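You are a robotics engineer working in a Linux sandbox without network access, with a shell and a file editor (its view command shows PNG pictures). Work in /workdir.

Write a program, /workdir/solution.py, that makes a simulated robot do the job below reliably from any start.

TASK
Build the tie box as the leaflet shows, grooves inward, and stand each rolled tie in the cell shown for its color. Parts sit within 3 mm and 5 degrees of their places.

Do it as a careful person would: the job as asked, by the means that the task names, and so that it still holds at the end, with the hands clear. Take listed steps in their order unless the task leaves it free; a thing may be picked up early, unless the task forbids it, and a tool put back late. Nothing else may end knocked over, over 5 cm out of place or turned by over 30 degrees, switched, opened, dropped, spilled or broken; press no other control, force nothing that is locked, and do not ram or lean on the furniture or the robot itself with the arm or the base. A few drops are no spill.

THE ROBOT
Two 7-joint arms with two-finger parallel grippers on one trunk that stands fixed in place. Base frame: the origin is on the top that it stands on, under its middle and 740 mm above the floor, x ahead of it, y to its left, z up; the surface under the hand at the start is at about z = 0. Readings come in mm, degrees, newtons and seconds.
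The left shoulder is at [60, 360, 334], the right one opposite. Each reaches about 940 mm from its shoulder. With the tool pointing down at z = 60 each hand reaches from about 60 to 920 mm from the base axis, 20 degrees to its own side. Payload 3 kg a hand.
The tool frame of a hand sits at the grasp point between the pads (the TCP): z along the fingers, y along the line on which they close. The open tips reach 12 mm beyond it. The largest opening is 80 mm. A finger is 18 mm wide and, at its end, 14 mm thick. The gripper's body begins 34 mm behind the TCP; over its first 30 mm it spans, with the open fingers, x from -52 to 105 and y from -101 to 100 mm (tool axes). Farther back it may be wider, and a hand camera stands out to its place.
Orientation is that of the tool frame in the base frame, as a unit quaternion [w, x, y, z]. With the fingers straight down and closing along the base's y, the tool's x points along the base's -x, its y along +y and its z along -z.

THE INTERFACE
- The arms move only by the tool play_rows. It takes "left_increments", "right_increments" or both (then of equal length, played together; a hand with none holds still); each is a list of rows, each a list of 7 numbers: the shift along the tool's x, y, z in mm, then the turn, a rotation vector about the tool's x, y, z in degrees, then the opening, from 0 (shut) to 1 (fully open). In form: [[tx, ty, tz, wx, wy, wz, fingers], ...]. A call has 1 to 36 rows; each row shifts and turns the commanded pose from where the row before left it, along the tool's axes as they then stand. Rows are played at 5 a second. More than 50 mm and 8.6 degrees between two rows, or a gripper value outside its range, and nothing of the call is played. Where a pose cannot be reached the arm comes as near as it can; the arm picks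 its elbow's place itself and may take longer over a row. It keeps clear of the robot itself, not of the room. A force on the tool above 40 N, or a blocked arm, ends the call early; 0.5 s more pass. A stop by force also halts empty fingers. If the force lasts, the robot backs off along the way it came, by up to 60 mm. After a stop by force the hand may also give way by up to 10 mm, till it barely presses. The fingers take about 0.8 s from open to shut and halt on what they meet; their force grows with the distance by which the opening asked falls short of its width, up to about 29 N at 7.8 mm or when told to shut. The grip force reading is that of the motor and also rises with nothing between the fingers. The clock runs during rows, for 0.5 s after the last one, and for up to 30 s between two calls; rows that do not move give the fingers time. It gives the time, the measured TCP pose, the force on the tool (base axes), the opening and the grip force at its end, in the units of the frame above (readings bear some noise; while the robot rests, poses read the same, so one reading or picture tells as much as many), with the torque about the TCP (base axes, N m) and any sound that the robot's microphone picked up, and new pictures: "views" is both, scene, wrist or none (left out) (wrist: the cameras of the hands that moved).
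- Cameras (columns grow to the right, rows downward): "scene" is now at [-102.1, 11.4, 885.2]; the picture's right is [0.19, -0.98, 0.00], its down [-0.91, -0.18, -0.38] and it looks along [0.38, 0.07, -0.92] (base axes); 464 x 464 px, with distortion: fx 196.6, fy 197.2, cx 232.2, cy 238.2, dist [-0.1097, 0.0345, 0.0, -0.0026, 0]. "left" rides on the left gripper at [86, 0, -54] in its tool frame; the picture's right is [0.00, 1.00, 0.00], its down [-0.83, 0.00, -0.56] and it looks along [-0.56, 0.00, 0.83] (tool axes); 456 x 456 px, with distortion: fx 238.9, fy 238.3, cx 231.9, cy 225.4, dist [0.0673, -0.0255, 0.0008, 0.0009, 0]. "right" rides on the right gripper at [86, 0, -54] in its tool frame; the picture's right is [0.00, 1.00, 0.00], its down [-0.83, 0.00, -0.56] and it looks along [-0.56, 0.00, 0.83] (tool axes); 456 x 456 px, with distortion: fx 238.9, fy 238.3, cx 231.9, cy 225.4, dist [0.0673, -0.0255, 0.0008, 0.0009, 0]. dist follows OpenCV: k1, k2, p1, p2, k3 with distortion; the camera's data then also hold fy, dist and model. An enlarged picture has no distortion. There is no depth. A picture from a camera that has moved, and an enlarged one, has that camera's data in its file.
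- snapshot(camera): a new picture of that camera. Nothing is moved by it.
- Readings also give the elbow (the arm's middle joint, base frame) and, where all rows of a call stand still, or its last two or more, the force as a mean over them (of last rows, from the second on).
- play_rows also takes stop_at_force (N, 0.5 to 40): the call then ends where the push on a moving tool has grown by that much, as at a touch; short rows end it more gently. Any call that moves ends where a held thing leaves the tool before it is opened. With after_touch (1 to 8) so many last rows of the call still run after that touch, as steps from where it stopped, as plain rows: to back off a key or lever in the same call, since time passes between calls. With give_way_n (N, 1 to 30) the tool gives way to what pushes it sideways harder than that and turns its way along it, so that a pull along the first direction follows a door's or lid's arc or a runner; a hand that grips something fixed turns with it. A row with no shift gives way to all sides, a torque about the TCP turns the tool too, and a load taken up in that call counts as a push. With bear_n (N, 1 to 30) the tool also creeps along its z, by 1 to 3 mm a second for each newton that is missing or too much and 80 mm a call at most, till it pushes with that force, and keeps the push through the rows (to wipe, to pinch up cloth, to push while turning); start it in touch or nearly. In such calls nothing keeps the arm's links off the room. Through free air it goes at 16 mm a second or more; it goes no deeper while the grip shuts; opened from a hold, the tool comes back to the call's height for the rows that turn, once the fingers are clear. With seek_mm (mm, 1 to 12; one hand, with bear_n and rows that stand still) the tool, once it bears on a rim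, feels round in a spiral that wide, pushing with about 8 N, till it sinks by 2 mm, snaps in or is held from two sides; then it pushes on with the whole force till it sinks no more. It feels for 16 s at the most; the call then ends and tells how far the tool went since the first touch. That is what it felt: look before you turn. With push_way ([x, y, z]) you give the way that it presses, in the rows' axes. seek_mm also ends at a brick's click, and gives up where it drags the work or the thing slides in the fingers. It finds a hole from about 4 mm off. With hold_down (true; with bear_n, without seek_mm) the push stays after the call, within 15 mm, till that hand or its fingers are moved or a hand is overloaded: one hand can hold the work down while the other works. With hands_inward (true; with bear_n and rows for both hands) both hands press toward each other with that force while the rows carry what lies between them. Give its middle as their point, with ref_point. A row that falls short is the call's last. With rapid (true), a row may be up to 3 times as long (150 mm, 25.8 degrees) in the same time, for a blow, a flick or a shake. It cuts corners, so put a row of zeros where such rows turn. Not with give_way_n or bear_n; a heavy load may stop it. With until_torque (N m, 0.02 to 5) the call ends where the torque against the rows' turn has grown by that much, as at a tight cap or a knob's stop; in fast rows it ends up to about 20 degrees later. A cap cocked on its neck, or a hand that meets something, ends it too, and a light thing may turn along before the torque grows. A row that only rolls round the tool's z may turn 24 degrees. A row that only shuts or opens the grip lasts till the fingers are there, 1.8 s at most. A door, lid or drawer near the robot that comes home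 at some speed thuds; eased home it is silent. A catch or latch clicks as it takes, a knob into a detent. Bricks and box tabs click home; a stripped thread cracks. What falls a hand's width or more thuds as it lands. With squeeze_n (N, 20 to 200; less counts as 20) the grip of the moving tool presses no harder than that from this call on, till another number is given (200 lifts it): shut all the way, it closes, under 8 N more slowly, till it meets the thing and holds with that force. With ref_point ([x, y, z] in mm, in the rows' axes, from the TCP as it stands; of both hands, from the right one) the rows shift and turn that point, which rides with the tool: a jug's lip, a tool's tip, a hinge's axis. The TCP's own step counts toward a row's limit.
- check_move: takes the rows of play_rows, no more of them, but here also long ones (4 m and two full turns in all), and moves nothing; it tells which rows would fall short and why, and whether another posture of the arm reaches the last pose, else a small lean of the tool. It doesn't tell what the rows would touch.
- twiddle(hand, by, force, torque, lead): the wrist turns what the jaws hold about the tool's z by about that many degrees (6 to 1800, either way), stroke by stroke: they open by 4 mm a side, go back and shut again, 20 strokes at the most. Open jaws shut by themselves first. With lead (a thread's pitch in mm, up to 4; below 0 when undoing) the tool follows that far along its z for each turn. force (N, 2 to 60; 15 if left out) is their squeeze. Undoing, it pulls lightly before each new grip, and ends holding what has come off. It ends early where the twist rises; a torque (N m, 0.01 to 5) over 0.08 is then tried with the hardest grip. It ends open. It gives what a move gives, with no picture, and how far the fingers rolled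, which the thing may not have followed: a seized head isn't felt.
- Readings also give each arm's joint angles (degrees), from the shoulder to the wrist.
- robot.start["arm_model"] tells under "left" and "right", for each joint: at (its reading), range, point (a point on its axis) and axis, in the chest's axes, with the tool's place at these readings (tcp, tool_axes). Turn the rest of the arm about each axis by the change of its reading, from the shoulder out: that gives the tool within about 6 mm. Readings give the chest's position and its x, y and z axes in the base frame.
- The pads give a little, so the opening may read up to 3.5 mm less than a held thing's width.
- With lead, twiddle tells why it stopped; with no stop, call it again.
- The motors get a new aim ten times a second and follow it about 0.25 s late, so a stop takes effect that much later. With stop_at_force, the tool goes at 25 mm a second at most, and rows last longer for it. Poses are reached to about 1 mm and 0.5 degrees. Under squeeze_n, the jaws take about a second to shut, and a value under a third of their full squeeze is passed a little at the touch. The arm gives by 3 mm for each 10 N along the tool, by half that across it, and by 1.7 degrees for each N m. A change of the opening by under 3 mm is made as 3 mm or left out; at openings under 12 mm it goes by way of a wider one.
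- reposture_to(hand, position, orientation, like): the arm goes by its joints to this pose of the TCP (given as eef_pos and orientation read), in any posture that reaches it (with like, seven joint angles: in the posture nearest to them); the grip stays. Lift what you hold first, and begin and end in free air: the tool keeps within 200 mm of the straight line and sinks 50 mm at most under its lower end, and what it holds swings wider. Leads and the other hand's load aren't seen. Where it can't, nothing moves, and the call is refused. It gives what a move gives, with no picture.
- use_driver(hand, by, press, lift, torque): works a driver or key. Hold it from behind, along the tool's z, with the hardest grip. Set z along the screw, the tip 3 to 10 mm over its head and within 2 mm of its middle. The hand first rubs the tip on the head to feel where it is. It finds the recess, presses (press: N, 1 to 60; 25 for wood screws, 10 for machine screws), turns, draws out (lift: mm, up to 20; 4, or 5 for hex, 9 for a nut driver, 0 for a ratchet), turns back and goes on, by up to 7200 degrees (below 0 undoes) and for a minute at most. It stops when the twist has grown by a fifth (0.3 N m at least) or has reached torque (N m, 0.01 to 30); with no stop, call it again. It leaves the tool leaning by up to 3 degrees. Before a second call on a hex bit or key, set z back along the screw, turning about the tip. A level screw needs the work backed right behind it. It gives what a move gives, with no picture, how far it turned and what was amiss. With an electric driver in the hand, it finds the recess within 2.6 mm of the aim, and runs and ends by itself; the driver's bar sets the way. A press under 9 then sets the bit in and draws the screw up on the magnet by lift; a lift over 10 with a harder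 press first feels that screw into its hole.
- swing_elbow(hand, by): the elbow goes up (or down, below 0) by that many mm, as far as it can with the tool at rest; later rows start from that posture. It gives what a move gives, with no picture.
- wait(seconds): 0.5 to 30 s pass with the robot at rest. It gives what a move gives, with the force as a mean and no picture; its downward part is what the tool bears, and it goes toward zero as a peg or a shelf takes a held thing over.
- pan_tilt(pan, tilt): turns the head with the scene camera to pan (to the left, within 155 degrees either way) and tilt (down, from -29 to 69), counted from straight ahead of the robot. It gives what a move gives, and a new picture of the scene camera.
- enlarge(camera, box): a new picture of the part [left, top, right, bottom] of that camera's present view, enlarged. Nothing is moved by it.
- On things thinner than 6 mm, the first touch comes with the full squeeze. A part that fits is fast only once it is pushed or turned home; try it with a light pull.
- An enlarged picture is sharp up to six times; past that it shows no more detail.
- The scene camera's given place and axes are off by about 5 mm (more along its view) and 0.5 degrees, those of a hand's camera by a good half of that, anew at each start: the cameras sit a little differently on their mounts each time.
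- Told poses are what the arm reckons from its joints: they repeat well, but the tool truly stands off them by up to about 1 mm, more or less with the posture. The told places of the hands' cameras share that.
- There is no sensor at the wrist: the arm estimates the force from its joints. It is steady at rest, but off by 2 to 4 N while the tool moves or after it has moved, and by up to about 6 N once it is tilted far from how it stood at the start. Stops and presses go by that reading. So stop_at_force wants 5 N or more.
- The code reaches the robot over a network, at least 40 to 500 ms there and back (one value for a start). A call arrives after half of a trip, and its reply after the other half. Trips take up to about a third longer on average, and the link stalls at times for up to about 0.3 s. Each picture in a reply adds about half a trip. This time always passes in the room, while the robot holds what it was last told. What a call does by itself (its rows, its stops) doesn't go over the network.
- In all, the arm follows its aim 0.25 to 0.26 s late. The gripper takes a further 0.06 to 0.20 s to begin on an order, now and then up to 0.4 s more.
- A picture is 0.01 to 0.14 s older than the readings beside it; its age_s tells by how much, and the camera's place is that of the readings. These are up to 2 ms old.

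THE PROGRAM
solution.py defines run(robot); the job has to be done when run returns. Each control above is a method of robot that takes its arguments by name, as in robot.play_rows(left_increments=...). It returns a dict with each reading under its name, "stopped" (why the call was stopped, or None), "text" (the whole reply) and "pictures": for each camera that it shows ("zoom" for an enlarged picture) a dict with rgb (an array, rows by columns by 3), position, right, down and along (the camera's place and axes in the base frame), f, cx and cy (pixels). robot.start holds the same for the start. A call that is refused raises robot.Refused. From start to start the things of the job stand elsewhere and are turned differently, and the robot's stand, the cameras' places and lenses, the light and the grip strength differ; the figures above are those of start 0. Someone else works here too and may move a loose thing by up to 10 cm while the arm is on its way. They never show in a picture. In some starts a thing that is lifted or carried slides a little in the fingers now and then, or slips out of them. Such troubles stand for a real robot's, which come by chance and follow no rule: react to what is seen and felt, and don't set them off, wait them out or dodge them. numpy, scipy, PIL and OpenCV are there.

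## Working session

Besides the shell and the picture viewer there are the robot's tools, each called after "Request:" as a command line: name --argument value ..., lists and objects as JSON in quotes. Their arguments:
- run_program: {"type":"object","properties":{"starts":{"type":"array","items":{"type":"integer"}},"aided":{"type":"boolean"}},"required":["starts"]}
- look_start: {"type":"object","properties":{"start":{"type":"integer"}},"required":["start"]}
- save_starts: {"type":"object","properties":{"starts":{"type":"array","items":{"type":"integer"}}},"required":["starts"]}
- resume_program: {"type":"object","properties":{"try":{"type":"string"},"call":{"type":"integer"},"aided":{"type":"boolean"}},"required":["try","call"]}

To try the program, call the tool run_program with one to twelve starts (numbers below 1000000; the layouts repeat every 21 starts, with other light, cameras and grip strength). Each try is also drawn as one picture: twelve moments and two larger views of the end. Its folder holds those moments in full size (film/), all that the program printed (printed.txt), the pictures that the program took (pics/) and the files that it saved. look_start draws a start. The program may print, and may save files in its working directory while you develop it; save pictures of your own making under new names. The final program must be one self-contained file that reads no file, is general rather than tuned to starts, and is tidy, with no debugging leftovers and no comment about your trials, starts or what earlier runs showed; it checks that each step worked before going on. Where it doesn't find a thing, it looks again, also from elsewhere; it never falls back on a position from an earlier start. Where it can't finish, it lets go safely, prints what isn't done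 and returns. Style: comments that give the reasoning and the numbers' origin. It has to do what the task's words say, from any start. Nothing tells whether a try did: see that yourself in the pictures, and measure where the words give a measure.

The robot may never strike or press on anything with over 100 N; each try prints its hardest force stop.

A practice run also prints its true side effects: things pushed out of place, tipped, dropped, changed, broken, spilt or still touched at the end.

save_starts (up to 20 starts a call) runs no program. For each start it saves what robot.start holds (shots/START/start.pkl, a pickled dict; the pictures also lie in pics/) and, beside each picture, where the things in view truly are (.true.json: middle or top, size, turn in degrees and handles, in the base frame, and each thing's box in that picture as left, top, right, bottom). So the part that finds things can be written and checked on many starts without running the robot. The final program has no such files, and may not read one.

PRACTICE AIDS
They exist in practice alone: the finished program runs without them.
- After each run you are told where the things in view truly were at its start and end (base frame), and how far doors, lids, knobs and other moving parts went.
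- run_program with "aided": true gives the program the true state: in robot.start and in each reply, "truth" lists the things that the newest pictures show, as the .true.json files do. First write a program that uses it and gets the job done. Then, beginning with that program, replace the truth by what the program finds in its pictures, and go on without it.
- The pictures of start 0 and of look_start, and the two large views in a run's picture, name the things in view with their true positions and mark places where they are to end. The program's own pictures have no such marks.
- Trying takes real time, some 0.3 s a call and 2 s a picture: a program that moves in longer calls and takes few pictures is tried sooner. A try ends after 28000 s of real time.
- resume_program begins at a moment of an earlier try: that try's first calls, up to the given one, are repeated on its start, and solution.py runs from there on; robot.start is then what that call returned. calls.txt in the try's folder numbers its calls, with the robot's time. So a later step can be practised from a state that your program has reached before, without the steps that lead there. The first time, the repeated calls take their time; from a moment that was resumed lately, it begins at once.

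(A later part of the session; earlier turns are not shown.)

```bash
cd /workdir && cat src/g_look.py
```

```text
# ---------------------------------------------------------------------------------------------- looking about

# Where the scene camera cannot see: before the shoulders, round the mast and beside the arms' feet.
BLIND_SPOTS = [(190, -440), (100, 0), (200, 420), (0, -100), (0, 100), (60, -240), (60, 240), (200, -600), (480, -300), (400, 60)]


class Lookout(Table):
    """Moves the arms about and keeps the poses of all things up to date."""

    def __init__(self, robot):
        super().__init__([Hand(robot, name) for name in ('left', 'right')])
        self.robot, self.scene = robot, Camera(robot, 'scene')
        self.base = self.rack = self.leaflet = None
        self.on_table = self.bare = True    # on the grid: the table, and where nothing unknown lies on it
        self.doubts = []    # spots where something may stand that was not seen well
        self.leads = []     # (how likely, spot) where a part may lie that has fallen

    def named(self, name):
        return [thing for thing in self.things if thing.name == name]

    def mask(self, picture, hand=None, tool=None):
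        """Notes in the picture what parts of the robot may be in view."""
        picture.screens = [(solid, 6) for solid in MAST + self.hands[0].arm.foot() + self.hands[1].arm.foot()]
        picture.spheres = np.vstack([h.spheres(h.q)[:14 if h is hand else None] for h in self.hands]) + (0, 0, 0, 8)
        if hand:
            picture.screens += [(solid.moved(tool), 1.5) for solid in hand_blocks(hand.width)]
        return picture

    def shoot(self, hand=None, points=None):
        """A picture of the points by the hand's camera, or by the scene camera."""
        picture = (hand or self.scene).shoot(points)
        return self.mask(picture, hand, hand and hand.pose)

    def share_seen(self, picture, points, *but):
        ahead = (points - picture.eye) @ picture.pose[:3, 2] > 15
        return np.mean(ahead & picture.inside(picture.pixels(points)) & ~covered(picture, points, self.hiders(*but), 0))

    def go(self, hand, q):
        """Brings the arm to the posture q."""
        if hand.posture is not q:
            idle, load = self.other(hand), hand.held and load_spheres(hand.held.shape, hand.in_hand)
            space = self.space(hand, hand.width, (), load, idle.spheres(idle.q))
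            hand.trail = hand.trail * (not space.free_line(hand.q, hand.rest, ARM_GAP, 10)) + [hand.q]
            path = space.route(hand.q, q) or space.route_back(hand.trail, q)
            if not path:
                hand.arm.refused = np.vstack([hand.arm.refused, q])
                raise Trouble(f'no free way for the {hand.name} arm')
            for posture in path:
                hand.reposture(posture)
                hand.trail.append(posture)
            hand.posture = q
            hand.settle()

    def travel(self, hand, q):
        """The same after the other arm has got out of the way."""
        self.go(self.other(hand), self.other(hand).rest)
        self.go(hand, q)

    def viewpoints(self, hands, points, distance, but=(), slant=0):
        """Where the hands' cameras see the points from, about `slant` off the vertical: (cost, hand, posture, tool pose)."""
        # The fingers leave the view free from -9 to 51 degrees off the tool's z.
        centre, found = CAMERA + distance * rot(1, -21)[:, 2], []
        for hand in hands:
            space, view = self.space(hand, hand.width), copy.copy(hand.camera.view)
            for yaw, lean, roll in itertools.product(range(0, 360, 30), (21, 0, 45), (0, -25, 25)):
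                R = rot(2, yaw) @ FINGERS_DOWN @ rot(1, lean) @ rot(0, roll)
                T = frame(points.mean(0) - R @ centre, R)
                if (lean == 21 or not roll) and space.hand_gap(T) > 35 and space.tool_spheres(T, False)[0][:, 2].min() > 125:
                    view.pose = T @ hand.mount
                    cost = (150 * (1 - self.share_seen(self.mask(view, hand, T), points, *but))
                            + .8 * abs(np.hypot(lean - 21, roll) - slant) * (2 if slant else 1)
                            + 25 * (self.other(hand).posture is not self.other(hand).rest))
                    found += [(cost + more, hand, q, T) for more, q in space.best_postures(T, 1, hand.q)]
        if not found:
            raise Trouble('no camera gets a view')
        return sorted(found, key=lambda option: option[0])

    def go_and_see(self, points, distance, but=(), rank=0):
        """Brings the hand that sees the points best to its viewpoint, or to a later choice, and returns that hand."""
        options = self.viewpoints(self.hands, points, distance, but)
        _, hand, q, _ = options[3 * rank % len(options)]
        self.travel(hand, q)
        return hand

    def views(self, options, count, points):
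        """Goes to good ones of these viewpoints, as unlike each other as can be, and yields the hand and its picture."""
        def unlike(A, B):
            return .8 * min(norm(difference(A, B)[3:]), 60) + .5 * min(norm(apply(A, CAMERA) - apply(B, CAMERA)), 150)

        taken = []
        for _ in range(count):
            _, hand, q, T = min(options, key=lambda o: o[0] + .2 * np.abs(o[2] - o[1].q).max() - min([200] + [unlike(t, o[3]) for t in taken]))
            self.travel(hand, q)
            taken.append(T)
            yield hand, self.shoot(hand, points)

    def locate(self, picture, thing, reach, turns=(0,), turn=4):
        """Measures a loose part that stands within `reach` mm of its pose, and within `turn` degrees of one of `turns`.

        False if the picture does not show it there.
        """
        solids = self.hiders(thing)
        if thing.shape.round:
            pose, score = find_roll(picture, thing.pose, reach, solids)
            found = score > .4 and norm(pose[:3, 3] - thing.pose[:3, 3]) < reach
        else:
            origin = level(thing.pose @ thing.shape.middle, thing.pose[2, 3])
            shape = together([thing], origin)
            tries = sorted((search(picture, shape, pose, (reach, reach, 0, 0, 0, turn), solids) for pose in turned(origin, turns)),
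                           key=lambda result: -result[0])
            # The height is known, but left as free as the camera's own is unsure.
            pose, score, length = max((fit([picture], shape, pose, (5, 5, .5, 0, 0, turn), solids) for _, pose in tries[:4]),
                                      key=lambda result: result[1] * result[2])
            pose, found = level(pose, origin[2, 3]) @ inv(origin) @ thing.pose, score > .6 and length > 100
        log('  locate', thing.name, '%.2f' % score, found, pose[:2, 3], difference(thing.pose, pose)[[0, 1, 5]])  #D
        if found:
            thing.pose = pose
        return found

    def confirm(self, hand, thing):
        """Measures a part from just above it, and checks which way round it is.  If it is not there, it is searched for."""
        if thing.shape.round and thing.fallen:    # its spiral does not show
            return True
        picture = self.shoot(hand, thing.corners(25))
        turns = (0,) if thing.fallen or thing.shape is not POST else range(0, 360, 90)
        if not self.locate(picture, thing, 5, turns, 1 if thing in self.racked() else 4):
            self.forget(thing)
            return False
        if thing.shape is POST and top_shows(picture, thing.pose, self.hiders(thing)) < 0:
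            log('FLIPPED')  #D
            thing.pose = POST.turned_over(thing.pose, POST_END_FOR_END)
        return True

    def look_closely(self, hand, thing, reach):
        """Measures a standing part in an enlargement, however it is turned."""
        picture = self.shoot(hand, thing.corners(reach + 6))
        return self.locate(picture, thing, reach, range(0, 360, 30), 15)

    def spare(self):
        """The parts that are not in the box yet."""
        return [thing for thing in self.things if thing.name in KIT and thing.seat is None]

    def loose(self):
        """The ties and posts among them that stand upright."""
        return [thing for thing in self.spare() if thing.name in LOOSE and not thing.fallen]

    def missing(self):
        held = [hand.held.name for hand in self.hands if hand.held]
        return [name for name, (_, count) in KIT.items() if len(self.named(name)) + held.count(name) < count]

    def forget(self, thing):
        """Gives up what was known of a part's pose, so that it is searched for."""
        self.things.remove(thing)
        self.leads.append((1, thing.spot))

    def take_stock(self, hand, pictures):
        """Checks the ties and posts that these pictures show, forgets those that are gone and finds missing ones."""
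        evidence = Evidence(pictures)
        for thing in self.loose():
            top = apply(thing.pose, core(thing.shape.half[0], [thing.shape.height + .5]))
            picture = max(pictures, key=lambda picture: self.share_seen(picture, top, thing))
            blur = norm(top[0] - picture.eye) / picture.f    # mm per pixel
            if self.share_seen(picture, top, thing) < 1 or blur > (1 if hand else 2.5):
                continue
            if hand:
                there = self.locate(picture, thing, 6)
            else:
                there = evidence.best(thing.shape, norm(GRID - thing.spot) < 7, frame((0, 0, thing.pose[2, 3])))[0] > .6
            if not there and not self.look_closely(hand, thing, 16):
                self.things.remove(thing)
                self.doubts.append(thing.spot)
        evidence.explain(self.hiders())
        for name in self.missing():
            shape, allowed = KIT[name][0], self.on_table
            for _ in range(7 * (name in LOOSE)):
                room = np.min([solid.distance(np.dstack([GRID, np.full(GRID.shape[:2], 10)])) for solid in self.solids()], 0)
                score, pose = evidence.best(shape, allowed & (room > shape.half[0] - 6))
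                if score < .56 or name not in self.missing():
                    break
                thing = Thing(name, shape, pose)
                if self.look_closely(hand, thing, 16 if shape.round else 10):
                    self.things.append(thing)
                    evidence.explain(thing.solids)
                else:
                    self.doubts.append(thing.spot)
                    allowed = allowed & (norm(GRID - thing.spot) > 30)
        for name in self.missing():
            self.leads.append(evidence.patch(KIT[name][0].marks[0][0], self.on_table))
        if not hand:
            table, seen = evidence.level('table', 0)
            self.bare = self.on_table & (cv2.blur(seen - table, (5, 5)) < .7)

    def look_for_fallen(self, spot):
        """Finds missing parts round the spot, however they lie: roughly from two sides, then closely from three."""
        wide, options = [], self.viewpoints(self.hands, ring(circle(110, 8) + spot, [20]), 330, slant=25)
        for hand, picture in self.views(options, 2, ring(circle(210, 8) + spot, [20])):
            self.take_stock(hand, [picture])    # it may stand upright, and it may have hit others
            wide.append(picture)
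        for name in self.missing():
            shape = KIT[name][0]
            score, poses = find_anyhow(wide, shape, self.things, self.on_table, spot, 170)
            thing = Thing(name, shape, poses[0])
            log('FALLEN?', name, spot, '%.2f' % score, thing.spot, 'tilt %.0f' % tilt_of(thing.pose))  #D
            if score > .15:
                options = self.viewpoints(self.hands, thing.corners(), 200 + shape.size / 2, slant=25)
                close = [picture for _, picture in self.views(options, 3, thing.corners(35))]
                score, poses = find_anyhow(close + wide, shape, self.things, self.on_table, thing.spot, 50)
                thing.pose = measure_anyhow(close, shape, poses, self.hiders())
                log('FALLEN', name, '%.2f' % score, thing.pose is not None and ((thing.pose @ shape.middle)[:3, 3], thing.pose[2, :3], yaw_of(thing.pose)))  #D
                if thing.pose is not None and score > (.35 if shape.round else 0):
                    self.things.append(thing)

    def follow_leads(self):
        while self.missing() and max([lead[0] for lead in self.leads], default=0) > .4:
            _, spot = max(self.leads, key=lambda lead: lead[0])
            self.leads = [lead for lead in self.leads if norm(lead[1] - spot) > 60]
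            self.look_for_fallen(spot)

    def park(self):
        """Brings both arms to where they hide the least from the scene camera."""
        self.travel(self.hands[0], self.hands[1].rest)

    def overview(self):
        """Three enlargements of the scene camera that together show the table."""
        self.park()
        return [self.shoot(None, lattice((-60, 600), (y - 270, y + 270), (0, 75))) for y in (-380, 70, 500)]

    def search_table(self):
        """Looks for missing parts: where one was lost, from above, then with the hands' cameras, from two sides if need be."""
        self.follow_leads()
        for rank in range(2):
            if self.missing():
                self.take_stock(None, self.overview())
            for spot in self.doubts[-4:] + BLIND_SPOTS:
                if self.missing():
                    hand = self.go_and_see(ring(circle(35, 8) + spot, [30]), 270, rank=rank)
                    self.take_stock(hand, [self.shoot(hand)])
            self.follow_leads()
        self.doubts, self.leads = [], []
        if self.missing():
            raise Trouble('cannot find: ' + ', '.join(self.missing()))

    def search_moved(self, things, pose):
        """Finds things again that have been moved as one, by up to 130 mm; returns where `pose` has gone with them."""
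        turns = list(np.arange(-40, 41, 4) + yaw_of(pose))
        return Evidence(self.overview()).best(together(things, pose), norm(GRID - pose[:2, 3]) < 130, turns=turns)[1]

    def withdraw(self):
        """Brings the hands up and back, away from whatever may stand on the table."""
        for hand in self.hands:
            x, y, z = hand.pose[:3, 3]
            hand.move(raised(hand.pose, 40), frame((min(x, x / 2 + 280), y, max(z, 390)), hand.pose[:3, :3]), step=45)

    def map_table(self, whole, tiles):
        """Finds the table's edges, the can, the leaflet, the base and the rack in the scene camera's pictures."""
        self.things, evidence = [], Evidence([whole])
        green = cv2.blur(evidence.level('table', 0)[0], (9, 9)) > .8
        xs, ys = GRID[green.sum(1) > 25, 0, 0], GRID[0, green.sum(0) > 25, 1]
        # The table is 820 mm deep and 1400 mm wide.  It stands against the back wall and 200 mm from the wall on the right.
        back, right = min(xs[-1], xs[0] + 810), max(ys[0], ys[-1] - 1400)
        self.on_table = ((GRID > (xs[0], right)) & (GRID < (back, ys[-1]))).all(-1)
        self.room = [block((back, 2000), (-2000, 2000), (-100, 1500)), block((-900, 2000), (-2000, right - 170), (-100, 1500))] + BEHIND_THE_MAST
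        log('table', xs[0], xs[-1], ys[0], ys[-1])  #D
        score, pose = evidence.best(CAN, self.on_table)
        if score > .55:
            self.things.append(Thing('spray can', CAN, pose))
        evidence = Evidence(tiles)
        for name, shape in ('leaflet', LEAFLET), ('base', BASE), ('rack', RACK):
            score, pose = evidence.best(shape, self.on_table)
            self.things.append(Thing(name, shape, pose))
            evidence.explain([solid.moved(pose) for solid in shape.blocks])
        self.leaflet, self.base, self.rack = self.things[-3:]
        self.things += [Thing(name, BOARDS[name], self.rack.pose @ T) for name, T in RACKED]

    def survey(self):
        """Finds what stands on the table, apart from the ties and posts, and calibrates the cameras on the base."""
        tiles, whole = self.overview(), self.shoot()
        self.map_table(whole, tiles)
        for hand in self.hands:
            options = self.viewpoints([hand], apply(self.base.pose, ring(rectangle(104, 68), [FLOOR])), 250, [self.base])
            pictures = [picture for _, picture in self.views(options, 4, self.base.corners(25))]
            calibrate(hand.camera, pictures, self.base, self.solids(self.base), [3] * 3 + [.4] * 3, (15, 15, .3, .03, .03, 3))
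        # Brass reflects less blue than the wood does on the far side.
        blues = [np.mean([picture.sample(tints(picture), picture.pixels(apply(pose, PLATE)))[:, 1] for picture in pictures])
                 for pose in turned(self.base.pose, (0, 180))]
        measured = turned(self.base.pose, (0, 180))[np.argmin(blues)]
        calibrate(self.scene, tiles[1:2], self.base, self.solids(self.base), [6] * 3 + [.6] * 3, [.01] * 6)
        for picture in tiles + [whole]:
            picture.pose = picture.told @ self.scene.correction
        self.map_table(whole, tiles)
        self.base.pose = measured
        if not self.look_at_rack():
            raise Trouble('cannot find the rack')

    def racked(self):
        return [thing for thing in self.things if thing.name in BOARDS and thing.seat is None
                and self.rack.solids[0].distance(thing.pose[:3, 3]) < 0]

    def put_rack(self, pose):
        shift = pose @ inv(self.rack.pose)
        for thing in self.racked() + [self.rack]:
            thing.pose = shift @ thing.pose

    def find_rack(self, picture, reach, turn):
        """Measures the rack by the boards in it; tells whether that worked."""
        boards = self.racked()
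        shape, solids = together(boards, self.rack.pose), self.hiders(*boards)
        pose = search(picture, shape, self.rack.pose, (reach, reach, 0, 0, 0, turn), solids)[1]
        pose, share, _ = fit([picture], shape, pose, (5, 5, 0, 0, 0, 2), solids)
        log('rack', share, difference(self.rack.pose, pose))  #D
        if share > .6:
            self.put_rack(pose)
        return share > .6

    def look_at_rack(self):
        hand = self.go_and_see(self.rack.corners(), 330, self.racked() + [self.rack])
        return self.find_rack(self.shoot(hand, self.rack.corners(30)), 26, 6)

    def search_rack(self):
        """Finds the rack after it has been moved, or else concludes that the boards have left it."""
        before = self.rack.pose
        self.put_rack(self.search_moved(self.racked(), before))
        if not self.look_at_rack():
            self.put_rack(before)
            for thing in self.racked():
                self.forget(thing)

    def read_leaflet(self):
        """The colours that the leaflet's view from above shows in the cells."""
        spots = np.array([PLAN_SCALE * ring(circle(16, 12) + cell[:2, 3], [0]) for cell in CELLS])
        known = np.array([COLOURS[colour][:2] for colour in TIES])
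        known -= known.mean(0)
        for attempt in range(4):
            plan = self.leaflet.pose @ PLAN
            hand = self.go_and_see(apply(plan, spots.mean(1)), 260, [self.leaflet], attempt - 1) if attempt else self.park()
            picture = self.shoot(hand, apply(plan, lattice((-130, 130), (-70, 70), [0])))
            solids = self.hiders(self.leaflet)
            pose = search(picture, LEAFLET, self.leaflet.pose, (20, 20, 0, 0, 0, 4), solids)[1]
            pose, share, _ = fit([picture], LEAFLET, pose, (8, 8, 6, 1, 1, 3), solids)
            seen = np.median(picture.sample(tints(picture), picture.pixels(apply(pose @ PLAN, spots)))[..., :2], 1)
            seen -= seen.mean(0)    # print is paler than silk, so only the pattern of the colours is compared
            order = linear_sum_assignment(-seen @ known.T)[1]
            log('leaflet', share, (seen * known[order]).sum() / norm(seen.ravel()) / norm(known.ravel()), order, difference(self.leaflet.pose, pose))  #D
            if share > .6 and (seen * known[order]).sum() > .9 * norm(seen.ravel()) * norm(known.ravel()):
                return [list(TIES)[i] for i in order]
        raise Trouble('cannot read the leaflet')
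```

```bash
cd /workdir && cat src/h_build.py
```

```text
# ---------------------------------------------------------------------------------------------- building

def rim_of(shape):
    """How far above its place a part's foot meets what it goes into: peg, posts or walls."""
    return 14 if shape is POST else 60 if shape.thickness == 9 else 50


def ends_of(shape):
    return lattice((-shape.half[0], shape.half[0]), [0], [0])


def between_pads(shape, T):
    """The nearest pose to T, in the tool frame, in which a part lies flat and midway between the pads."""
    across = T[:3, :3] @ T[1, :3].round()
    R = Rotation.from_rotvec(np.cross(across, (0, 1, 0))).as_matrix() @ T[:3, :3]
    return frame((T @ shape.middle)[:3, 3] * (1, 0, 1), R) @ inv(shape.middle)


# Offsets to try where a part catches: it has 0.5 mm of play to each side.
SIDEWAYS = 0, 0, .5, -.5, .9, -.9, 1.4, -1.4
AROUND = np.vstack([(0, 0), circle(.7, 4), circle(1.2, 8)[1::2], circle(1.4, 4)])
WORTH_ADJUSTING = .65    # of the task's tolerance; the rest is about what the measuring may be off by


class Builder(Lookout):
    """Takes parts and puts them into the box."""

    def seated(self):
        return [thing for thing in self.things if thing.seat is not None]

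    def put_base(self, pose):
        self.base.pose = pose
        for thing in self.seated():
            thing.pose = pose @ thing.seat

    def find_box(self, picture, reach=0, least=.5):
        """Measures the base with all that is built on it as one piece; tells whether `least` of its edges agree.

        The box has many edges side by side, so a move of up to `reach` mm is believed only if it fits clearly better.
        """
        parts = [self.base] + [thing for thing in self.seated() if not thing.shape.round]
        shape, solids, guesses = together(parts, self.base.pose), self.hiders(*parts), [self.base.pose]
        if reach:
            guesses.append(search(picture, shape, level(self.base.pose), (reach, reach, 0, 0, 0, reach / 3), solids)[1])
        # Height and tilt are left as free as the arm's told pose is unsure.
        fits = [fit([picture], shape, guess, (3, 3, .4, .08, .08, .3), solids, level(guess)) for guess in guesses]
        pose, share, length = fits[-1] if fits[-1][2] > 1.1 * fits[0][2] else fits[0]
        log('  box %.2f %d' % (share, length), difference(self.base.pose, pose), 'z %.2f tilt %.2f' % (pose[2, 3], tilt_of(pose)))  #D
        if share > least:
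            self.put_base(pose)
        return share > least

    def find_load(self, hand, picture, reach=0):
        """Measures how the held part lies between the pads; tells whether that worked.

        It turns there under a light touch but hardly slides, and seen from above the two look much alike.
        So a slide, of up to `reach` mm, is believed only where it explains the picture clearly better.

        Of a board on edge only the outline shows well.  The light on its rounded edges makes its slope seem up to
        3 degrees off, but always by the same; so that error is noted while the board has not yet touched anything.
        """
        shape, solids = hand.held.shape, self.hiders(hand.held)
        on_edge = shape.long and hand.span == shape.thickness
        model = shape.outline(apply(inv(hand.gripped), CAMERA)) if on_edge else shape
        if on_edge and hand.slope_error is None:
            pose = fit([picture], model, hand.pose @ hand.gripped, (.4, .3, 0, .1, 0, .1), solids)[0]
            hand.gripped = hand.in_hand = between_pads(shape, inv(hand.pose) @ pose)
        model = together([Thing(hand.held.name, model, hand.gripped)], np.eye(4))    # so that it turns about the pads
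        start = hand.pose @ frame(R=rot(1, hand.slope_error or 0)) @ hand.in_hand @ inv(hand.gripped)
        (pose, share, length), slid = fit([picture], model, start, (.15, .3, .15, .1, 3, .1), solids, hand.pose), False
        if reach and not (on_edge and share > .5):
            for guess in [start] + [search(picture, model, start, (r, 0, r, 0, r, 0), solids)[1] for r in (reach / 2, reach)]:
                prior = hand.pose @ motion(difference(hand.pose, guess) * (1, 0, 1, 0, 1, 0))
                other = fit([picture], model, guess, (3, .3, 3, .1, 3, .1), solids, prior)
                if other[2] > (1 if slid else 1.1) * length:
                    (pose, share, length), slid = other, True
        log('  load %.2f %d' % (share, length), difference(hand.pose, pose), hand.slope_error and '%.1f' % hand.slope_error, 'SLID' * slid)  #D
        if share > .5:
            if slid or hand.slope_error is None:
                hand.slope_error = np.clip(difference(hand.pose, pose)[4], -3, 3) if on_edge and not slid else 0
            hand.in_hand = frame(R=rot(1, -hand.slope_error)) @ inv(hand.pose) @ pose @ hand.gripped
            if slid:
                hand.gripped = between_pads(shape, hand.in_hand)
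        return share > .5

    def find_seat(self, thing, picture):
        """Measures how a part sits in the box.  Returns how well it shows: over 0.6 if well, under 0.4 if it is gone."""
        solids = self.hiders(thing)
        if thing.shape.round:
            pose, score = find_roll(picture, thing.pose, 10, solids)
            score *= 1.5
        else:
            # Height and lean hardly show from above, so they are held at those of a part that is home.
            pose, score, length = fit([picture], thing.shape, thing.pose, (1, 1, .05, .1, .05, 2), solids,
                                      self.base.pose @ level(thing.seat, FLOOR))
            score = min(score, length / 160)
        if score > .6:
            thing.pose, thing.seat = pose, inv(self.base.pose) @ pose
        log('  seat', thing.name, '%.2f' % score, score > .6, difference(thing.place, thing.seat))  #D
        return score

    def inspect(self):
        """Measures each part of the box from above, and from other sides those that are not seen well."""
        scores, found = dict.fromkeys(self.seated(), 0), False
        for rank in range(4):
            hand = self.go_and_see(apply(self.base.pose, ring(PEGS, (FLOOR, 72))), 270, [self.base] + self.seated(), rank)
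            picture = self.shoot(hand, apply(self.base.pose, ring(rectangle(140, 105), (0, 72))))
            # If the box has been moved, the felt's edges may pass for the base's; so at first only a very good fit counts.
            if self.find_box(picture, 6, .55 if rank else .72) or self.find_box(picture, 15, .72):
                scores, found = {thing: max(score, self.find_seat(thing, picture)) for thing, score in scores.items()}, True
                self.put_base(level(self.base.pose))
                if min(scores.values(), default=1) > .6:
                    return
            else:
                self.put_base(self.search_moved([self.base] + self.seated(), self.base.pose))
        if not found:
            raise Trouble('cannot find the box')
        for thing, score in scores.items():
            if score < .45:
                self.forget(thing)

    def fitted(self, shape, place):
        """Where a part enters best, given how the parts that it goes into really stand."""
        if shape is POST:    # outward within its play, which leaves the walls more room
            return place @ frame((-.25, -.25, 0))
        if shape.round:
            return place
        ends = apply(place, ends_of(shape) + (0, 0, 50))
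        for end in ends:
            holder = min(self.seated(), key=lambda thing: thing.shape.hull[0].moved(thing.place).distance(end))
            end[:] = apply(holder.seat @ inv(holder.place), end)
        return upright(*ends.mean(0)[:2], FLOOR, np.degrees(np.arctan2(*(ends[1] - ends[0])[1::-1])))

    def home(self, shape, place):
        """Where a part is pushed home.  A board draws its holders to the middle of their play, but a cross divider
        has to meet the slot of the long one."""
        if shape is BOARDS['cross divider']:
            long, = self.named('long divider')
            return frame((long.seat @ inv(long.place) @ place - place)[:3, 3] * (1, 1, 0)) @ place
        return place if shape.long else self.fitted(shape, place)

    def take(self, thing, move):
        """Picks a part up as planned; False if things turn out to stand so that the plan no longer holds."""
        hand, shape, width = move.hand, thing.shape, span(thing.shape, move.grip)
        hand.grip(opening(shape, move.grip))
        self.travel(hand, move.pick[0])
        picture = self.shoot(hand)
        self.take_stock(hand, [picture])
        if thing in self.racked() and not self.find_rack(picture, 4, 1):
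            self.search_rack()
            return False
        if thing not in self.things or not self.confirm(hand, thing):
            return False
        source = most_like(shape, thing.pose, move.source)
        grasp, off = source @ move.grip, difference(move.source, source)
        above = frame((move.pick[1] - move.source @ move.grip)[:3, 3]) @ grasp
        way = np.array([grasp + share * (above - grasp) for share in (0, .2, .4, .7, 1)])
        if norm(off[:3]) > 15 or norm(off[3:]) > 8 or self.space(hand, hand.width, [thing]).hand_gap(way).min() < -1:
            return False
        if shape.long and width > shape.thickness:    # its edges are thin, so the fingertips go down to what it lies on
            grasp = grasp @ frame((0, 0, 2.5))
        if not self.close_on(hand, above, grasp, width):
            self.forget(thing)
            return False
        self.things.remove(thing)
        hand.hold(thing, between_pads(shape, inv(hand.pose) @ source), width)
        hand.move(above)
        return True

    @staticmethod
    def close_on(hand, above, grasp, width):
        """Comes down from `above` and grips something of that width; False, and back up, if that is not what it meets."""
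        before = hand.opening
        hand.move(above)
        hand.trim(.5)
        if hand.move(grasp, stop_at_force=8) or norm((hand.pose - grasp)[:3, 3]) < 5:
            hand.grip(0)
            log('gripped', hand.width, difference(grasp, hand.pose), hand.force)  #D
            if abs(hand.width - width + 1) < 3:
                return True
            hand.grip(before)
        log('MISSED', difference(grasp, hand.pose))  #D
        hand.move(above)
        return False

    def let_go(self, hand, pose, lift):
        """Leaves the held part at that pose and withdraws by the shift `lift`."""
        thing, hand.held = hand.held, None
        thing.pose = pose
        self.things.append(thing)
        hand.grip(hand.span + LET_GO)
        hand.move(frame(lift) @ hand.aim)

    def watch_load(self, hand, reach=0):
        """Measures the held part anew, and returns the picture of the whole view."""
        if hand.has_lost_its_part():
            raise Trouble(f'the {hand.held.name} has slipped out')
        picture = self.shoot(hand)
        # A tie has no sharp outline, and with 7 mm of room to each side its pose at the grip is good enough.
        if not (hand.held.shape.round or self.find_load(hand, picture, reach) or self.find_load(hand, picture, 12)):
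            raise Trouble(f'lost sight of the {hand.held.name}')
        if norm(difference(hand.taken, hand.in_hand)[3:]) > 14:    # the hand would have to lean too far to make up for it
            raise Trouble(f'the {hand.held.name} has turned in the fingers')
        return picture

    def watch(self, hand, reach=0):
        """Measures the held part and the box in one picture, so that errors of the arm and camera cancel."""
        picture = self.watch_load(hand, reach)
        if not (self.find_box(picture, reach) or self.find_box(picture, 10)):
            raise Trouble('lost sight of the box')

    def offset(self, hand, seat, point):
        """How far a point of the held part is from where it would be at `seat`, in the part's axes."""
        return apply(inv(self.base.pose @ seat) @ hand.pose @ hand.in_hand, point) - point

    def carry(self, hand, *seats, **options):
        """Moves the held part through these poses in the base's frame."""
        return hand.move(*[self.base.pose @ seat @ inv(hand.in_hand) for seat in seats], **options)

    def hover(self, hand, path, point, tolerances):
        """Brings a point of the held part just above the rim; path(h) is the part's pose with that point h above it.

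        The joints stick and slip, which scatters each approach by about 0.3 mm.  So it is repeated till one is good,
        always from above, since the joints then do not jump as they go on downward.
        """
        for _ in range(12):
            self.carry(hand, *map(path, (9, 6, 4, 2.5)))
            if (np.abs(self.offset(hand, path(2.5), point)) < tolerances).all():
                self.watch(hand)
                if (np.abs(self.offset(hand, path(2.5), point)) < tolerances).all():
                    return
            log('  hover', self.offset(hand, path(2.5), point))  #D
            hand.trim(.5)

    def enter(self, hand, path, point, tolerances, nudges):
        """Pecks till a point of the held part has gone past the rim; path(h) is its pose with that point h above it."""
        for nudge in nudges:
            def nudged(height):
                return path(height) @ frame((*nudge, 0))

            self.hover(hand, nudged, point, tolerances)
            before = self.offset(hand, path(0), point)  #D
            self.carry(hand, nudged(-5.5), stop_at_force=8)
            self.watch(hand)
            after = self.offset(hand, path(0), point)  #D
            log('PECK', hand.held.name, np.array(point), nudge, before, after, 'IN' if after[2] < -2.8 else 'BLOCKED', hand.force)  #D
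            if self.offset(hand, path(0), point)[2] < -2.8:
                return
            self.carry(hand, nudged(6))
            self.watch(hand, 4)
        raise Trouble(f'the {hand.held.name} does not go in')

    def enter_board(self, hand, rim):
        """Sets a board into its grooves one end at a time, since each has only 0.5 mm of play to either side.

        The far end, which the camera cannot see, goes in first and short of its groove's bottom.  It is then pushed
        against that bottom, whose post or wall yields a little, and that leaves the near end room to swing down.
        """
        half = hand.held.shape.half
        way = -np.sign(hand.in_hand[0, 0])
        far = way * np.array([half[0], 0, 0])

        def sloping(along, far_height, near_height):
            slope = way * np.degrees(np.arcsin((near_height - far_height) / 2 / half[0]))
            return rim @ frame(far + (way * along, 0, far_height), rot(1, slope)) @ frame(-far)

        nudges = [(0, side) for side in SIDEWAYS]
        self.enter(hand, lambda height: sloping(-half[1] / 2.8, height, height + 11), far, (.7, .25, 1), nudges)
        self.enter(hand, lambda height: sloping(.7, -5.5, height), -far, (.55, .25, 1), nudges)

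    def lower(self, hand, seat):
        """Pushes the held part home.  Where it catches, as a cross divider does at its slot, the hand feels for the way."""
        def height():    # straight below the pads, where it does not change if the part turns between them
            return self.offset(hand, seat, inv(hand.in_hand)[:3, 3] * (1, 0, 0))[2]

        shape = hand.held.shape
        for attempt in range(4):
            slowly = [z for z in (5, 3.5, 2, 1, 0, -1, -2) if z < height()]    # for a soft landing
            self.carry(hand, *[raised(seat, z) for z in (height(), *slowly)], stop_at_force=8)
            log('LOWER', '%.1f' % height(), hand.force, bool(hand.stopped))  #D
            if height() < (10 if shape.round else 1.2 + attempt):    # a tie may have slid down in the fingers unseen
                return
            self.watch_load(hand)
            log('  ends', self.offset(hand, seat, ends_of(hand.held.shape)).ravel())  #D
            ends = self.offset(hand, seat, ends_of(shape))[:, 2]
            if ends.max() > rim_of(shape) - 3 or np.ptp(ends) > 14:    # one end has stayed on the rim
                break
            hand.feel_down()
            log('SEEK', '%.1f' % height(), hand.force, hand.stopped)  #D
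            self.watch_load(hand)
            log('  ends', self.offset(hand, seat, ends_of(hand.held.shape)).ravel())  #D
            if height() < 1.2 + attempt:
                return
            # It goes on from where it has found its way, and is lifted a little so that it comes level again.
            seat = seat @ frame(self.offset(hand, seat, np.zeros(3)) * (1, 1, 0) / 2)
            self.carry(hand, raised(seat, height() + 3), stop_at_force=12)
        raise Trouble(f'the {hand.held.name} does not go home')

    def insert(self, hand, move, place):
        """Carries the held part to its place in the box and leaves it there; tells whether it then shows there."""
        thing, shape = hand.held, hand.held.shape
        self.travel(hand, move.place[0])
        self.watch(hand, 6)
        place = most_like(shape, place, inv(self.base.pose) @ move.target)
        rim, seat = raised(self.fitted(shape, place), rim_of(shape)), self.home(shape, place)
        if shape.long:
            self.enter_board(hand, rim)
        elif shape is POST:    # the peg's tip is tapered
            self.enter(hand, lambda height: raised(rim, height), np.zeros(3), (.6, .6, 1), 1.7 * AROUND)
        else:
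            self.hover(hand, lambda height: raised(rim, height + 2), np.zeros(3), (.8, .8, 2))
        self.lower(hand, seat)
        thing.place, thing.seat = place, seat
        self.let_go(hand, self.base.pose @ seat, (move.place[1] - move.target @ move.grip)[:3, 3])
        return self.review(hand, thing)

    def review(self, hand, thing):
        """Measures a part of the box from just above it; tells whether it shows well."""
        picture = self.shoot(hand)
        seen = self.find_box(picture, 2) and self.find_seat(thing, picture) > .6
        self.put_base(level(self.base.pose))
        return seen

    @staticmethod
    def fault(thing):
        """How badly a part sits, as a share of the 3 mm and 5 degrees that the task allows."""
        off = difference(thing.place, thing.seat)
        return max(norm(off[:3]) / 3, norm(off[3:]) / 5)

    def adjust(self, thing):
        """Takes hold of a part that sits badly in the box and sets it right."""
        shape, goal = thing.shape, self.base.pose @ thing.place
        # The jaws close square to the part's place, which turns a twisted post back; there they stay over the walls.
        square = frame(thing.pose[:3, 3] + (0, 0, 13 * (shape is POST)), goal[:3, :3])
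        grasps = [(cost, same @ grip) for cost, grip in grips(shape) for same in same_poses(shape, square)]
        width = shape.thickness + LET_GO + 2 * (shape is POST)
        hand, grasp, (posture, above) = self.approach(grasps, width, [thing], 72)
        log('===== adjust', thing.name, hand and hand.name, difference(thing.place, thing.seat))  #D
        if hand is None:
            return
        hand.grip(width)
        self.travel(hand, posture)
        before = thing.pose
        self.review(hand, thing)
        grasp, above = (frame((thing.pose - before)[:3, 3]) @ pose for pose in (grasp, above))
        if self.fault(thing) < WORTH_ADJUSTING or not self.close_on(hand, above, grasp, shape.thickness):
            return
        shift = (self.base.pose @ thing.place - thing.pose)[:3, 3]
        if shape.round:
            hand.move(raised(grasp, 3), frame(shift + (0, 0, 3)) @ grasp)
        hand.move(frame(shift - (0, 0, 1.5)) @ grasp, step=1.5, stop_at_force=10)
        hand.grip(width)
        hand.move(frame(shift) @ above)
        thing.seat = thing.place
        self.put_base(self.base.pose)
        self.review(hand, thing)

    def tidy(self):
        """Checks every part of the box and sets right those that have used up most of their tolerance."""
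        for last in False, False, False, True:
            self.inspect()
            faulty = [thing for thing in self.seated() if self.fault(thing) > (1 if last else WORTH_ADJUSTING)]
            if not faulty:
                return
            if last:
                raise Trouble('not seated: ' + ', '.join(thing.name for thing in faulty))
            for thing in faulty:
                self.adjust(thing)
```

```bash
cd /workdir && cat dev/log.py dev/replay.py dev/main.py dev/mkresume.py build.sh tmp/ed.py; ls runs | tail -20
```

```text
import pickle, time, traceback
np.set_printoptions(precision=2, suppress=True, linewidth=220)
LOG = open('log.txt', 'w')
def log(*a):
    print(*a, file=LOG, flush=True)
class Spy:
    def __init__(self, robot):
        self._r, self.start, self.Refused, self.n, self.pic = robot, robot.start, robot.Refused, 0, 0
    def __getattr__(self, name):
        f = getattr(self._r, name)
        def call(**k):
            self.n += 1
            try:
                r = f(**k)
            except self._r.Refused as e:
                log(f'#{self.n} {name} REFUSED', str(e)[:200], np.array(k.get('like', 0))); raise
            if name == 'reposture_to':
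                q = np.array(r[k['hand'] + '_joint angles'])
                log(f'#{self.n} t{r["t"]:.0f} rep {k["hand"][0]}', np.array(k['position']).round(), q.round(), 'OFF %.1f' % np.abs(q - k['like']).max() if np.abs(q - k['like']).max() > 2 else '', r['stopped'] or '')
            elif name == 'play_rows':
                h = 'left' if 'left_increments' in k else 'right'; rows = np.array(k[h + '_increments'])
                log(f'#{self.n} t{r["t"]:.0f} rows {h[0]} {len(rows)}', np.array(r[h + '_eef_pos']), 'F', np.array(r[h + '_wrist_force']), 'T', np.array(r[h + '_torque']), 'w', r[h + '_width'], 
                    *[l[:160] for l in r['text'].split('\n') if not re.match(r'[\w ,]+: [\[\d-]', l) and l.strip() and 'as was asked' not in l][:3], 'STOP' * bool(r['stopped']))
            elif name == 'wait':
                pass
            elif name == 'enlarge':
                log(f'#{self.n} pic', k['camera'], k['box'])
            return r
        return call

_shoot=Lookout.shoot
STATES=open('states.pkl','wb')
def _sh(self,hand=None,points=None):
    p=_shoot(self,hand,points)
    pickle.dump(dict(call=self.robot.n,hand=hand and hand.name,pose=p.pose,told=p.told,spheres=p.spheres,screens=[(s.pose,s.half,s.radius,m) for s,m in p.screens],
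        things=[(t.name,t.pose,t.place,t.seat) for t in self.things],hands=[(h.pose,h.q,h.width,h.held and h.held.name,h.in_hand) for h in self.hands],gripped=[h.gripped for h in self.hands]),STATES); STATES.flush()
    return p
Lookout.shoot=_sh
_cal=calibrate
def calibrate(camera,pictures,base,*a):
    r,v=_cal(camera,pictures,base,*a); n=len(v)*6
    log('CAL',camera.name,v[0],'base',base.pose[:3,3],round(yaw_of(base.pose),2),'px',np.median(np.abs(r.fun[:-n])).round(3),len(r.fun),'own',np.abs(v[2:]).max(0))

# ---- snapshots of the whole state, for resuming
import io, zlib, base64
SHAPES={'post':POST,'base':BASE,'rack':RACK,'leaflet':LEAFLET,'can':CAN,**BOARDS,**TIES}
SNAPS=open('snaps.pkl','wb')
class _P(pickle.Pickler):
    def persistent_id(s,o):
        if isinstance(o,Spy): return ('robot',)
        if isinstance(o,Shape): return next((('shape',k) for k,v in SHAPES.items() if v is o),None)
        if isinstance(o,np.ndarray) and o.ndim==3 and o.shape[0]>400: return ('img',o.shape)
        if isinstance(o,type) and o.__name__ in globals() and globals()[o.__name__] is o: return ('class',o.__name__)
    def reducer_override(s,o):
        if type(o).__name__ in ('Thing','Hand','Arm','Camera','Picture','Solid'): return (object.__new__,(type(o),),o.__dict__)
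        return NotImplemented
def snap(job,what):
    b=io.BytesIO(); _P(b,4).dump((job.__dict__,)); pickle.dump((job.robot.n,what,zlib.compress(b.getvalue())),SNAPS); SNAPS.flush(); log('SNAP',job.robot.n,what)
def unsnap(blob,robot):
    class U(pickle.Unpickler):
        def persistent_load(s,p):
            return robot if p[0]=='robot' else SHAPES[p[1]] if p[0]=='shape' else globals()[p[1]] if p[0]=='class' else np.zeros(p[1],np.float32)
    job=Job.__new__(Job); job.__dict__.update(U(io.BytesIO(zlib.decompress(blob))).load()[0]); return job
def _wrap(name):
    f=getattr(Job,name)
    def g(self,*a):
        snap(self,name); return f(self,*a)
    setattr(Job,name,g)
_wrap('advance'); _wrap('free_hands')
import sys,glob,pickle,builtins; sys.path.insert(0,'/workdir/dev')
builtins.log=print
from util import *; from truth import *; from draw import *
SH={'corner post':POST,'base':BASE,'rack':RACK,'leaflet':LEAFLET,'spray can':CAN,**BOARDS,**{c+' tie':s for c,s in TIES.items()}}
class R: pass
class Run:
    def __init__(s,run):
        s.dir=f'/workdir/runs/{run}'; s.st={}; f=open(s.dir+'/states.pkl','rb')
        fs=sorted(glob.glob(s.dir+'/pics/*zoom.png'),key=lambda f:int(f.split('/')[-1].split('_')[0]))
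        ds=[]
        while True:
            try: ds.append(pickle.load(f))
            except EOFError: break
        for fn,d in zip(fs[len(fs)-len(ds):] if len(fs)>=len(ds) else fs,ds):
            d['file']=fn; s.st[d['call']]=d
        s.start=start(0)
    @functools.cache
    def green(s,name):
        r=R(); r.start={'pictures':{name:load(glob.glob(s.dir+f'/pics/000_{name}.png')[0])}}; return Camera(r,name).green
    def at(s,call):
        d=s.st[call]; r=R(); r.start=s.start; j=Job(r); p=Picture(load(d['file']),green=s.green(d['hand'] or 'scene')); p.pose=d['pose']; p.told=d['told']; p.spheres=d['spheres']
        p.screens=[(Solid(a,b,c),m) for a,b,c,m in d['screens']]
        for n,T,place,seat in d['things']:
            t=Thing(n,SH[n],T); t.place,t.seat=place,seat; j.things.append(t)
            if n in('base','rack','leaflet'): setattr(j,n,t)
        hand=None
        for h,(T,q,w,held,ih) in zip(j.hands,d['hands']):
            h.pose,h.q,h.width,h.in_hand=T,q,w,ih
            if held: h.held=Thing(held,SH[held],T@ih)
            if h.name==d['hand']: hand=h
        for h,g in zip(j.hands,d.get('gripped',[])): h.gripped=g
        return j,hand,p
def show(j,h,p,scale=2):
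    ts=[j.base]+j.seated()
    if h and h.held: h.held.pose=h.pose@h.in_hand; ts.append(h.held)
    return draw(p,ts,scale)
import io,zlib
def snapshot(run,call=None):
    """the job as it was at a SNAP line (the last one by default)"""
    f=open(f'/workdir/runs/{run}/snaps.pkl','rb')
    while True:
        try: n,what,blob=pickle.load(f)
        except EOFError: break
        if n==call: break
    S={'post':POST,'base':BASE,'rack':RACK,'leaflet':LEAFLET,'can':CAN,**BOARDS,**TIES}
    class U(pickle.Unpickler):
        def persistent_load(s,p): return None if p[0]=='robot' else S[p[1]] if p[0]=='shape' else globals()[p[1]] if p[0]=='class' else np.zeros(p[1],np.float32)
    j=Job.__new__(Job); j.__dict__.update(U(io.BytesIO(zlib.decompress(blob))).load()[0]); return j
def topview(j,extra=(),s=.55):
    im=np.full((int(900*s),int(1500*s),3),255,np.uint8); px=lambda p:np.c_[(800-p[:,1])*s,(760-p[:,0])*s].astype(np.int32)
    for solid,c in [(x,(0,0,0)) for x in j.solids()+j.room]+[(x,(200,0,0)) for x in MAST[:3]+j.hands[0].arm.foot()+j.hands[1].arm.foot()]+[(x,(0,0,255)) for x in extra]:
        if solid.radius: P=np.array([(*(np.sign(c_)*(solid.half[:2]-solid.radius)+c_*solid.radius),z*solid.half[2]) for c_ in circle(1,16) for z in(-1,1)])
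        else: P=lattice(*[(-h,h) for h in solid.half])
        cv2.polylines(im,[cv2.convexHull(px(apply(solid.pose,P)))],True,c,1)
    return im


_run=run
def run(robot):
    _run(Spy(robot))
import sys,pickle,base64
run,call=sys.argv[1],int(sys.argv[2]); body=sys.argv[3] if len(sys.argv)>3 else None
f=open(f'/workdir/runs/{run}/snaps.pkl','rb')
while True:
    n,what,blob=pickle.load(f)
    if n==call: break
body=body or ('job.free_hands(); job.follow_leads(); job.inspect(); ' if what=='free_hands' else '')+'job.build()'
open('/workdir/dev/resume.py','w').write(f'''
BLOB={base64.b85encode(blob)!r}
def run(robot):
    robot=Spy(robot); robot.n={call}; job=unsnap(base64.b85decode(BLOB),robot)
    try:
        {body}
    except Exception as e:
        log(traceback.format_exc()); print('FAILED',repr(e))
''')
print(what,len(blob))
#!/bin/sh
# usage: build.sh [tail files...]  (default: all of src)
cd /workdir && cat src/*.py "$@" > solution.py
cat src/*.py > dev/lib.py
def sub(f,a,b,n=1):
    f='/workdir/src/'+{'a':'a_head','b':'b_arm','c':'c_hand','d':'d_things','e':'e_vision','f':'f_plan','g':'g_look','h':'h_build'}.get(f,f)+'.py'
    s=open(f).read(); assert s.count(a)>=1,(f,a); assert n!=1 or s.count(a)==1,('many',f,a); open(f,'w').write(s.replace(a,b))
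024_start32
025_start22
026_start22
026_start29
026_start32
026_start35
027_start22
028_start22
029_start22
029_start29
029_start32
029_start35
030_start23
030_start25
030_start28
030_start30
030_start37
030_start38
030_start39
030_start40
```

```bash
cd /workdir && grep -nE '=====|DROPPED|FALLEN|anyhow|MISSED|FLIPPED|handed|^down|shoved|Trouble:|REFUSED|short by|SNAP|^table|^rack' runs/030_start40/log.txt | cut -c1-260 | tail -40
```

```text
64:===== corner post right 1 lean 0 [ 0.  0. 51.] [108.5 -73. ]
105:SNAP 91 advance
106:===== corner post left 2 lean 0 [ 0.  0. 51.] [108.5  73. ]
154:SNAP 127 advance
155:===== corner post left 53 lean 30 [ 0.  0. 54.] [-108.5   73. ]
193:SNAP 154 advance
194:===== corner post right 170 lean 50 [ 0.   0.  55.6] [-108.5  -73. ]
199:#160 reposture_to REFUSED it found no way there; nothing moved [-15.94  48.53  87.64 168.55 -44.7   86.    37.  ]
201:#162 reposture_to REFUSED it found no way there; nothing moved [-13.73  34.52  72.73 162.93 -37.3   85.03  30.83]
208:<run_path>.Trouble: the right arm cannot go there: it found no way there; nothing moved
210:SNAP 162 free_hands
221:SNAP 171 advance
222:===== corner post right 170 lean 50 [ 0.   0.  55.6] [-108.5  -73. ]
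227:#176 reposture_to REFUSED it found no way there; nothing moved [-15.94  48.53  87.64 168.55 -44.7   86.    37.  ]
229:#178 reposture_to REFUSED it found no way there; nothing moved [-15.94  48.53  87.64 168.55 -44.7   86.    37.  ]
236:<run_path>.Trouble: the right arm cannot go there: it found no way there; nothing moved
238:SNAP 178 free_hands
248:SNAP 186 advance
249:===== corner post right 208 lean -18 [ 0.    0.   52.85] [-108.5  -73. ]
259:#195 t304 rows r 3 [  58.7 -242.2   99.6] F [-0.7  0.   1.6] T [-0.02 -0.16  0.27] w 38.1 right hand out of reach, approached as far as the arm can: row 1 (row 1: the arm would meet the robot's body; short by 10.0 mm and 0.0 degrees) right joints allow a t
266:<run_path>.Trouble: the right arm cannot go there
268:SNAP 195 free_hands
269:#198 t308 rows r 2 [  59.  -242.1  116.6] F [-2.1  0.9 -1.3] T [-0.16 -0.36  0.07] w 38.1 right hand out of reach, approached as far as the arm can: row 2 (row 2: the arm would meet the robot's body; short by 8.0 mm and 0.0 degrees) right joints allow a tu
270:#199 t310 rows r 2 [  59.1 -242.1  116.6] F [-2.   0.8 -1.5] T [-0.15 -0.36  0.08] w 38.1 right hand out of reach, approached as far as the arm can: row 1 (row 1: the arm would meet the robot's body; short by 13.0 mm and 0.0 degrees) right joints allow a t
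277:<run_path>.Trouble: the right arm cannot go there
287:<run_path>.Trouble: the right arm cannot go there
289:SNAP 199 free_hands
290:#202 t313 rows r 1 [  59.1 -242.1  116.6] F [-2.   1.  -1.5] T [-0.16 -0.36  0.08] w 38.1 right hand out of reach, approached as far as the arm can: row 1 (row 1: the arm would meet the robot's body; short by 8.0 mm and 0.0 degrees) right joints allow a tu
291:#203 t314 rows r 1 [  59.1 -242.1  116.6] F [-2.   1.  -1.4] T [-0.17 -0.36  0.09] w 38.1 right hand out of reach, approached as far as the arm can: row 1 (row 1: the arm would meet the robot's body; short by 8.0 mm and 0.0 degrees) right joints allow a tu
298:<run_path>.Trouble: the right arm cannot go there
308:<run_path>.Trouble: the right arm cannot go there
310:SNAP 203 free_hands
311:#206 t318 rows r 1 [  59.1 -242.1  116.6] F [-2.   0.9 -1.4] T [-0.16 -0.36  0.08] w 38.1 right hand out of reach, approached as far as the arm can: row 1 (row 1: the arm would meet the robot's body; short by 8.0 mm and 0.0 degrees) right joints allow a tu
312:#207 t320 rows r 1 [  59.1 -242.1  116.6] F [-2.   1.  -1.4] T [-0.17 -0.35  0.07] w 38.1 right hand out of reach, approached as far as the arm can: row 1 (row 1: the arm would meet the robot's body; short by 8.0 mm and 0.0 degrees) right joints allow a tu
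319:<run_path>.Trouble: the right arm cannot go there
329:<run_path>.Trouble: the right arm cannot go there
340:<run_path>.Trouble: a step keeps failing
342:SNAP 207 free_hands
343:#210 t323 rows r 1 [  59.1 -242.1  116.6] F [-2.1  0.9 -1.4] T [-0.15 -0.37  0.08] w 38.1 right hand out of reach, approached as far as the arm can: row 1 (row 1: the arm would meet the robot's body; short by 8.0 mm and 0.0 degrees) right joints allow a tu
344:#211 t324 rows r 1 [  59.1 -242.1  116.6] F [-2.1  0.9 -1.5] T [-0.16 -0.37  0.09] w 38.1 right hand out of reach, approached as far as the arm can: row 1 (row 1: the arm would meet the robot's body; short by 8.0 mm and 0.0 degrees) right joints allow a tu
```

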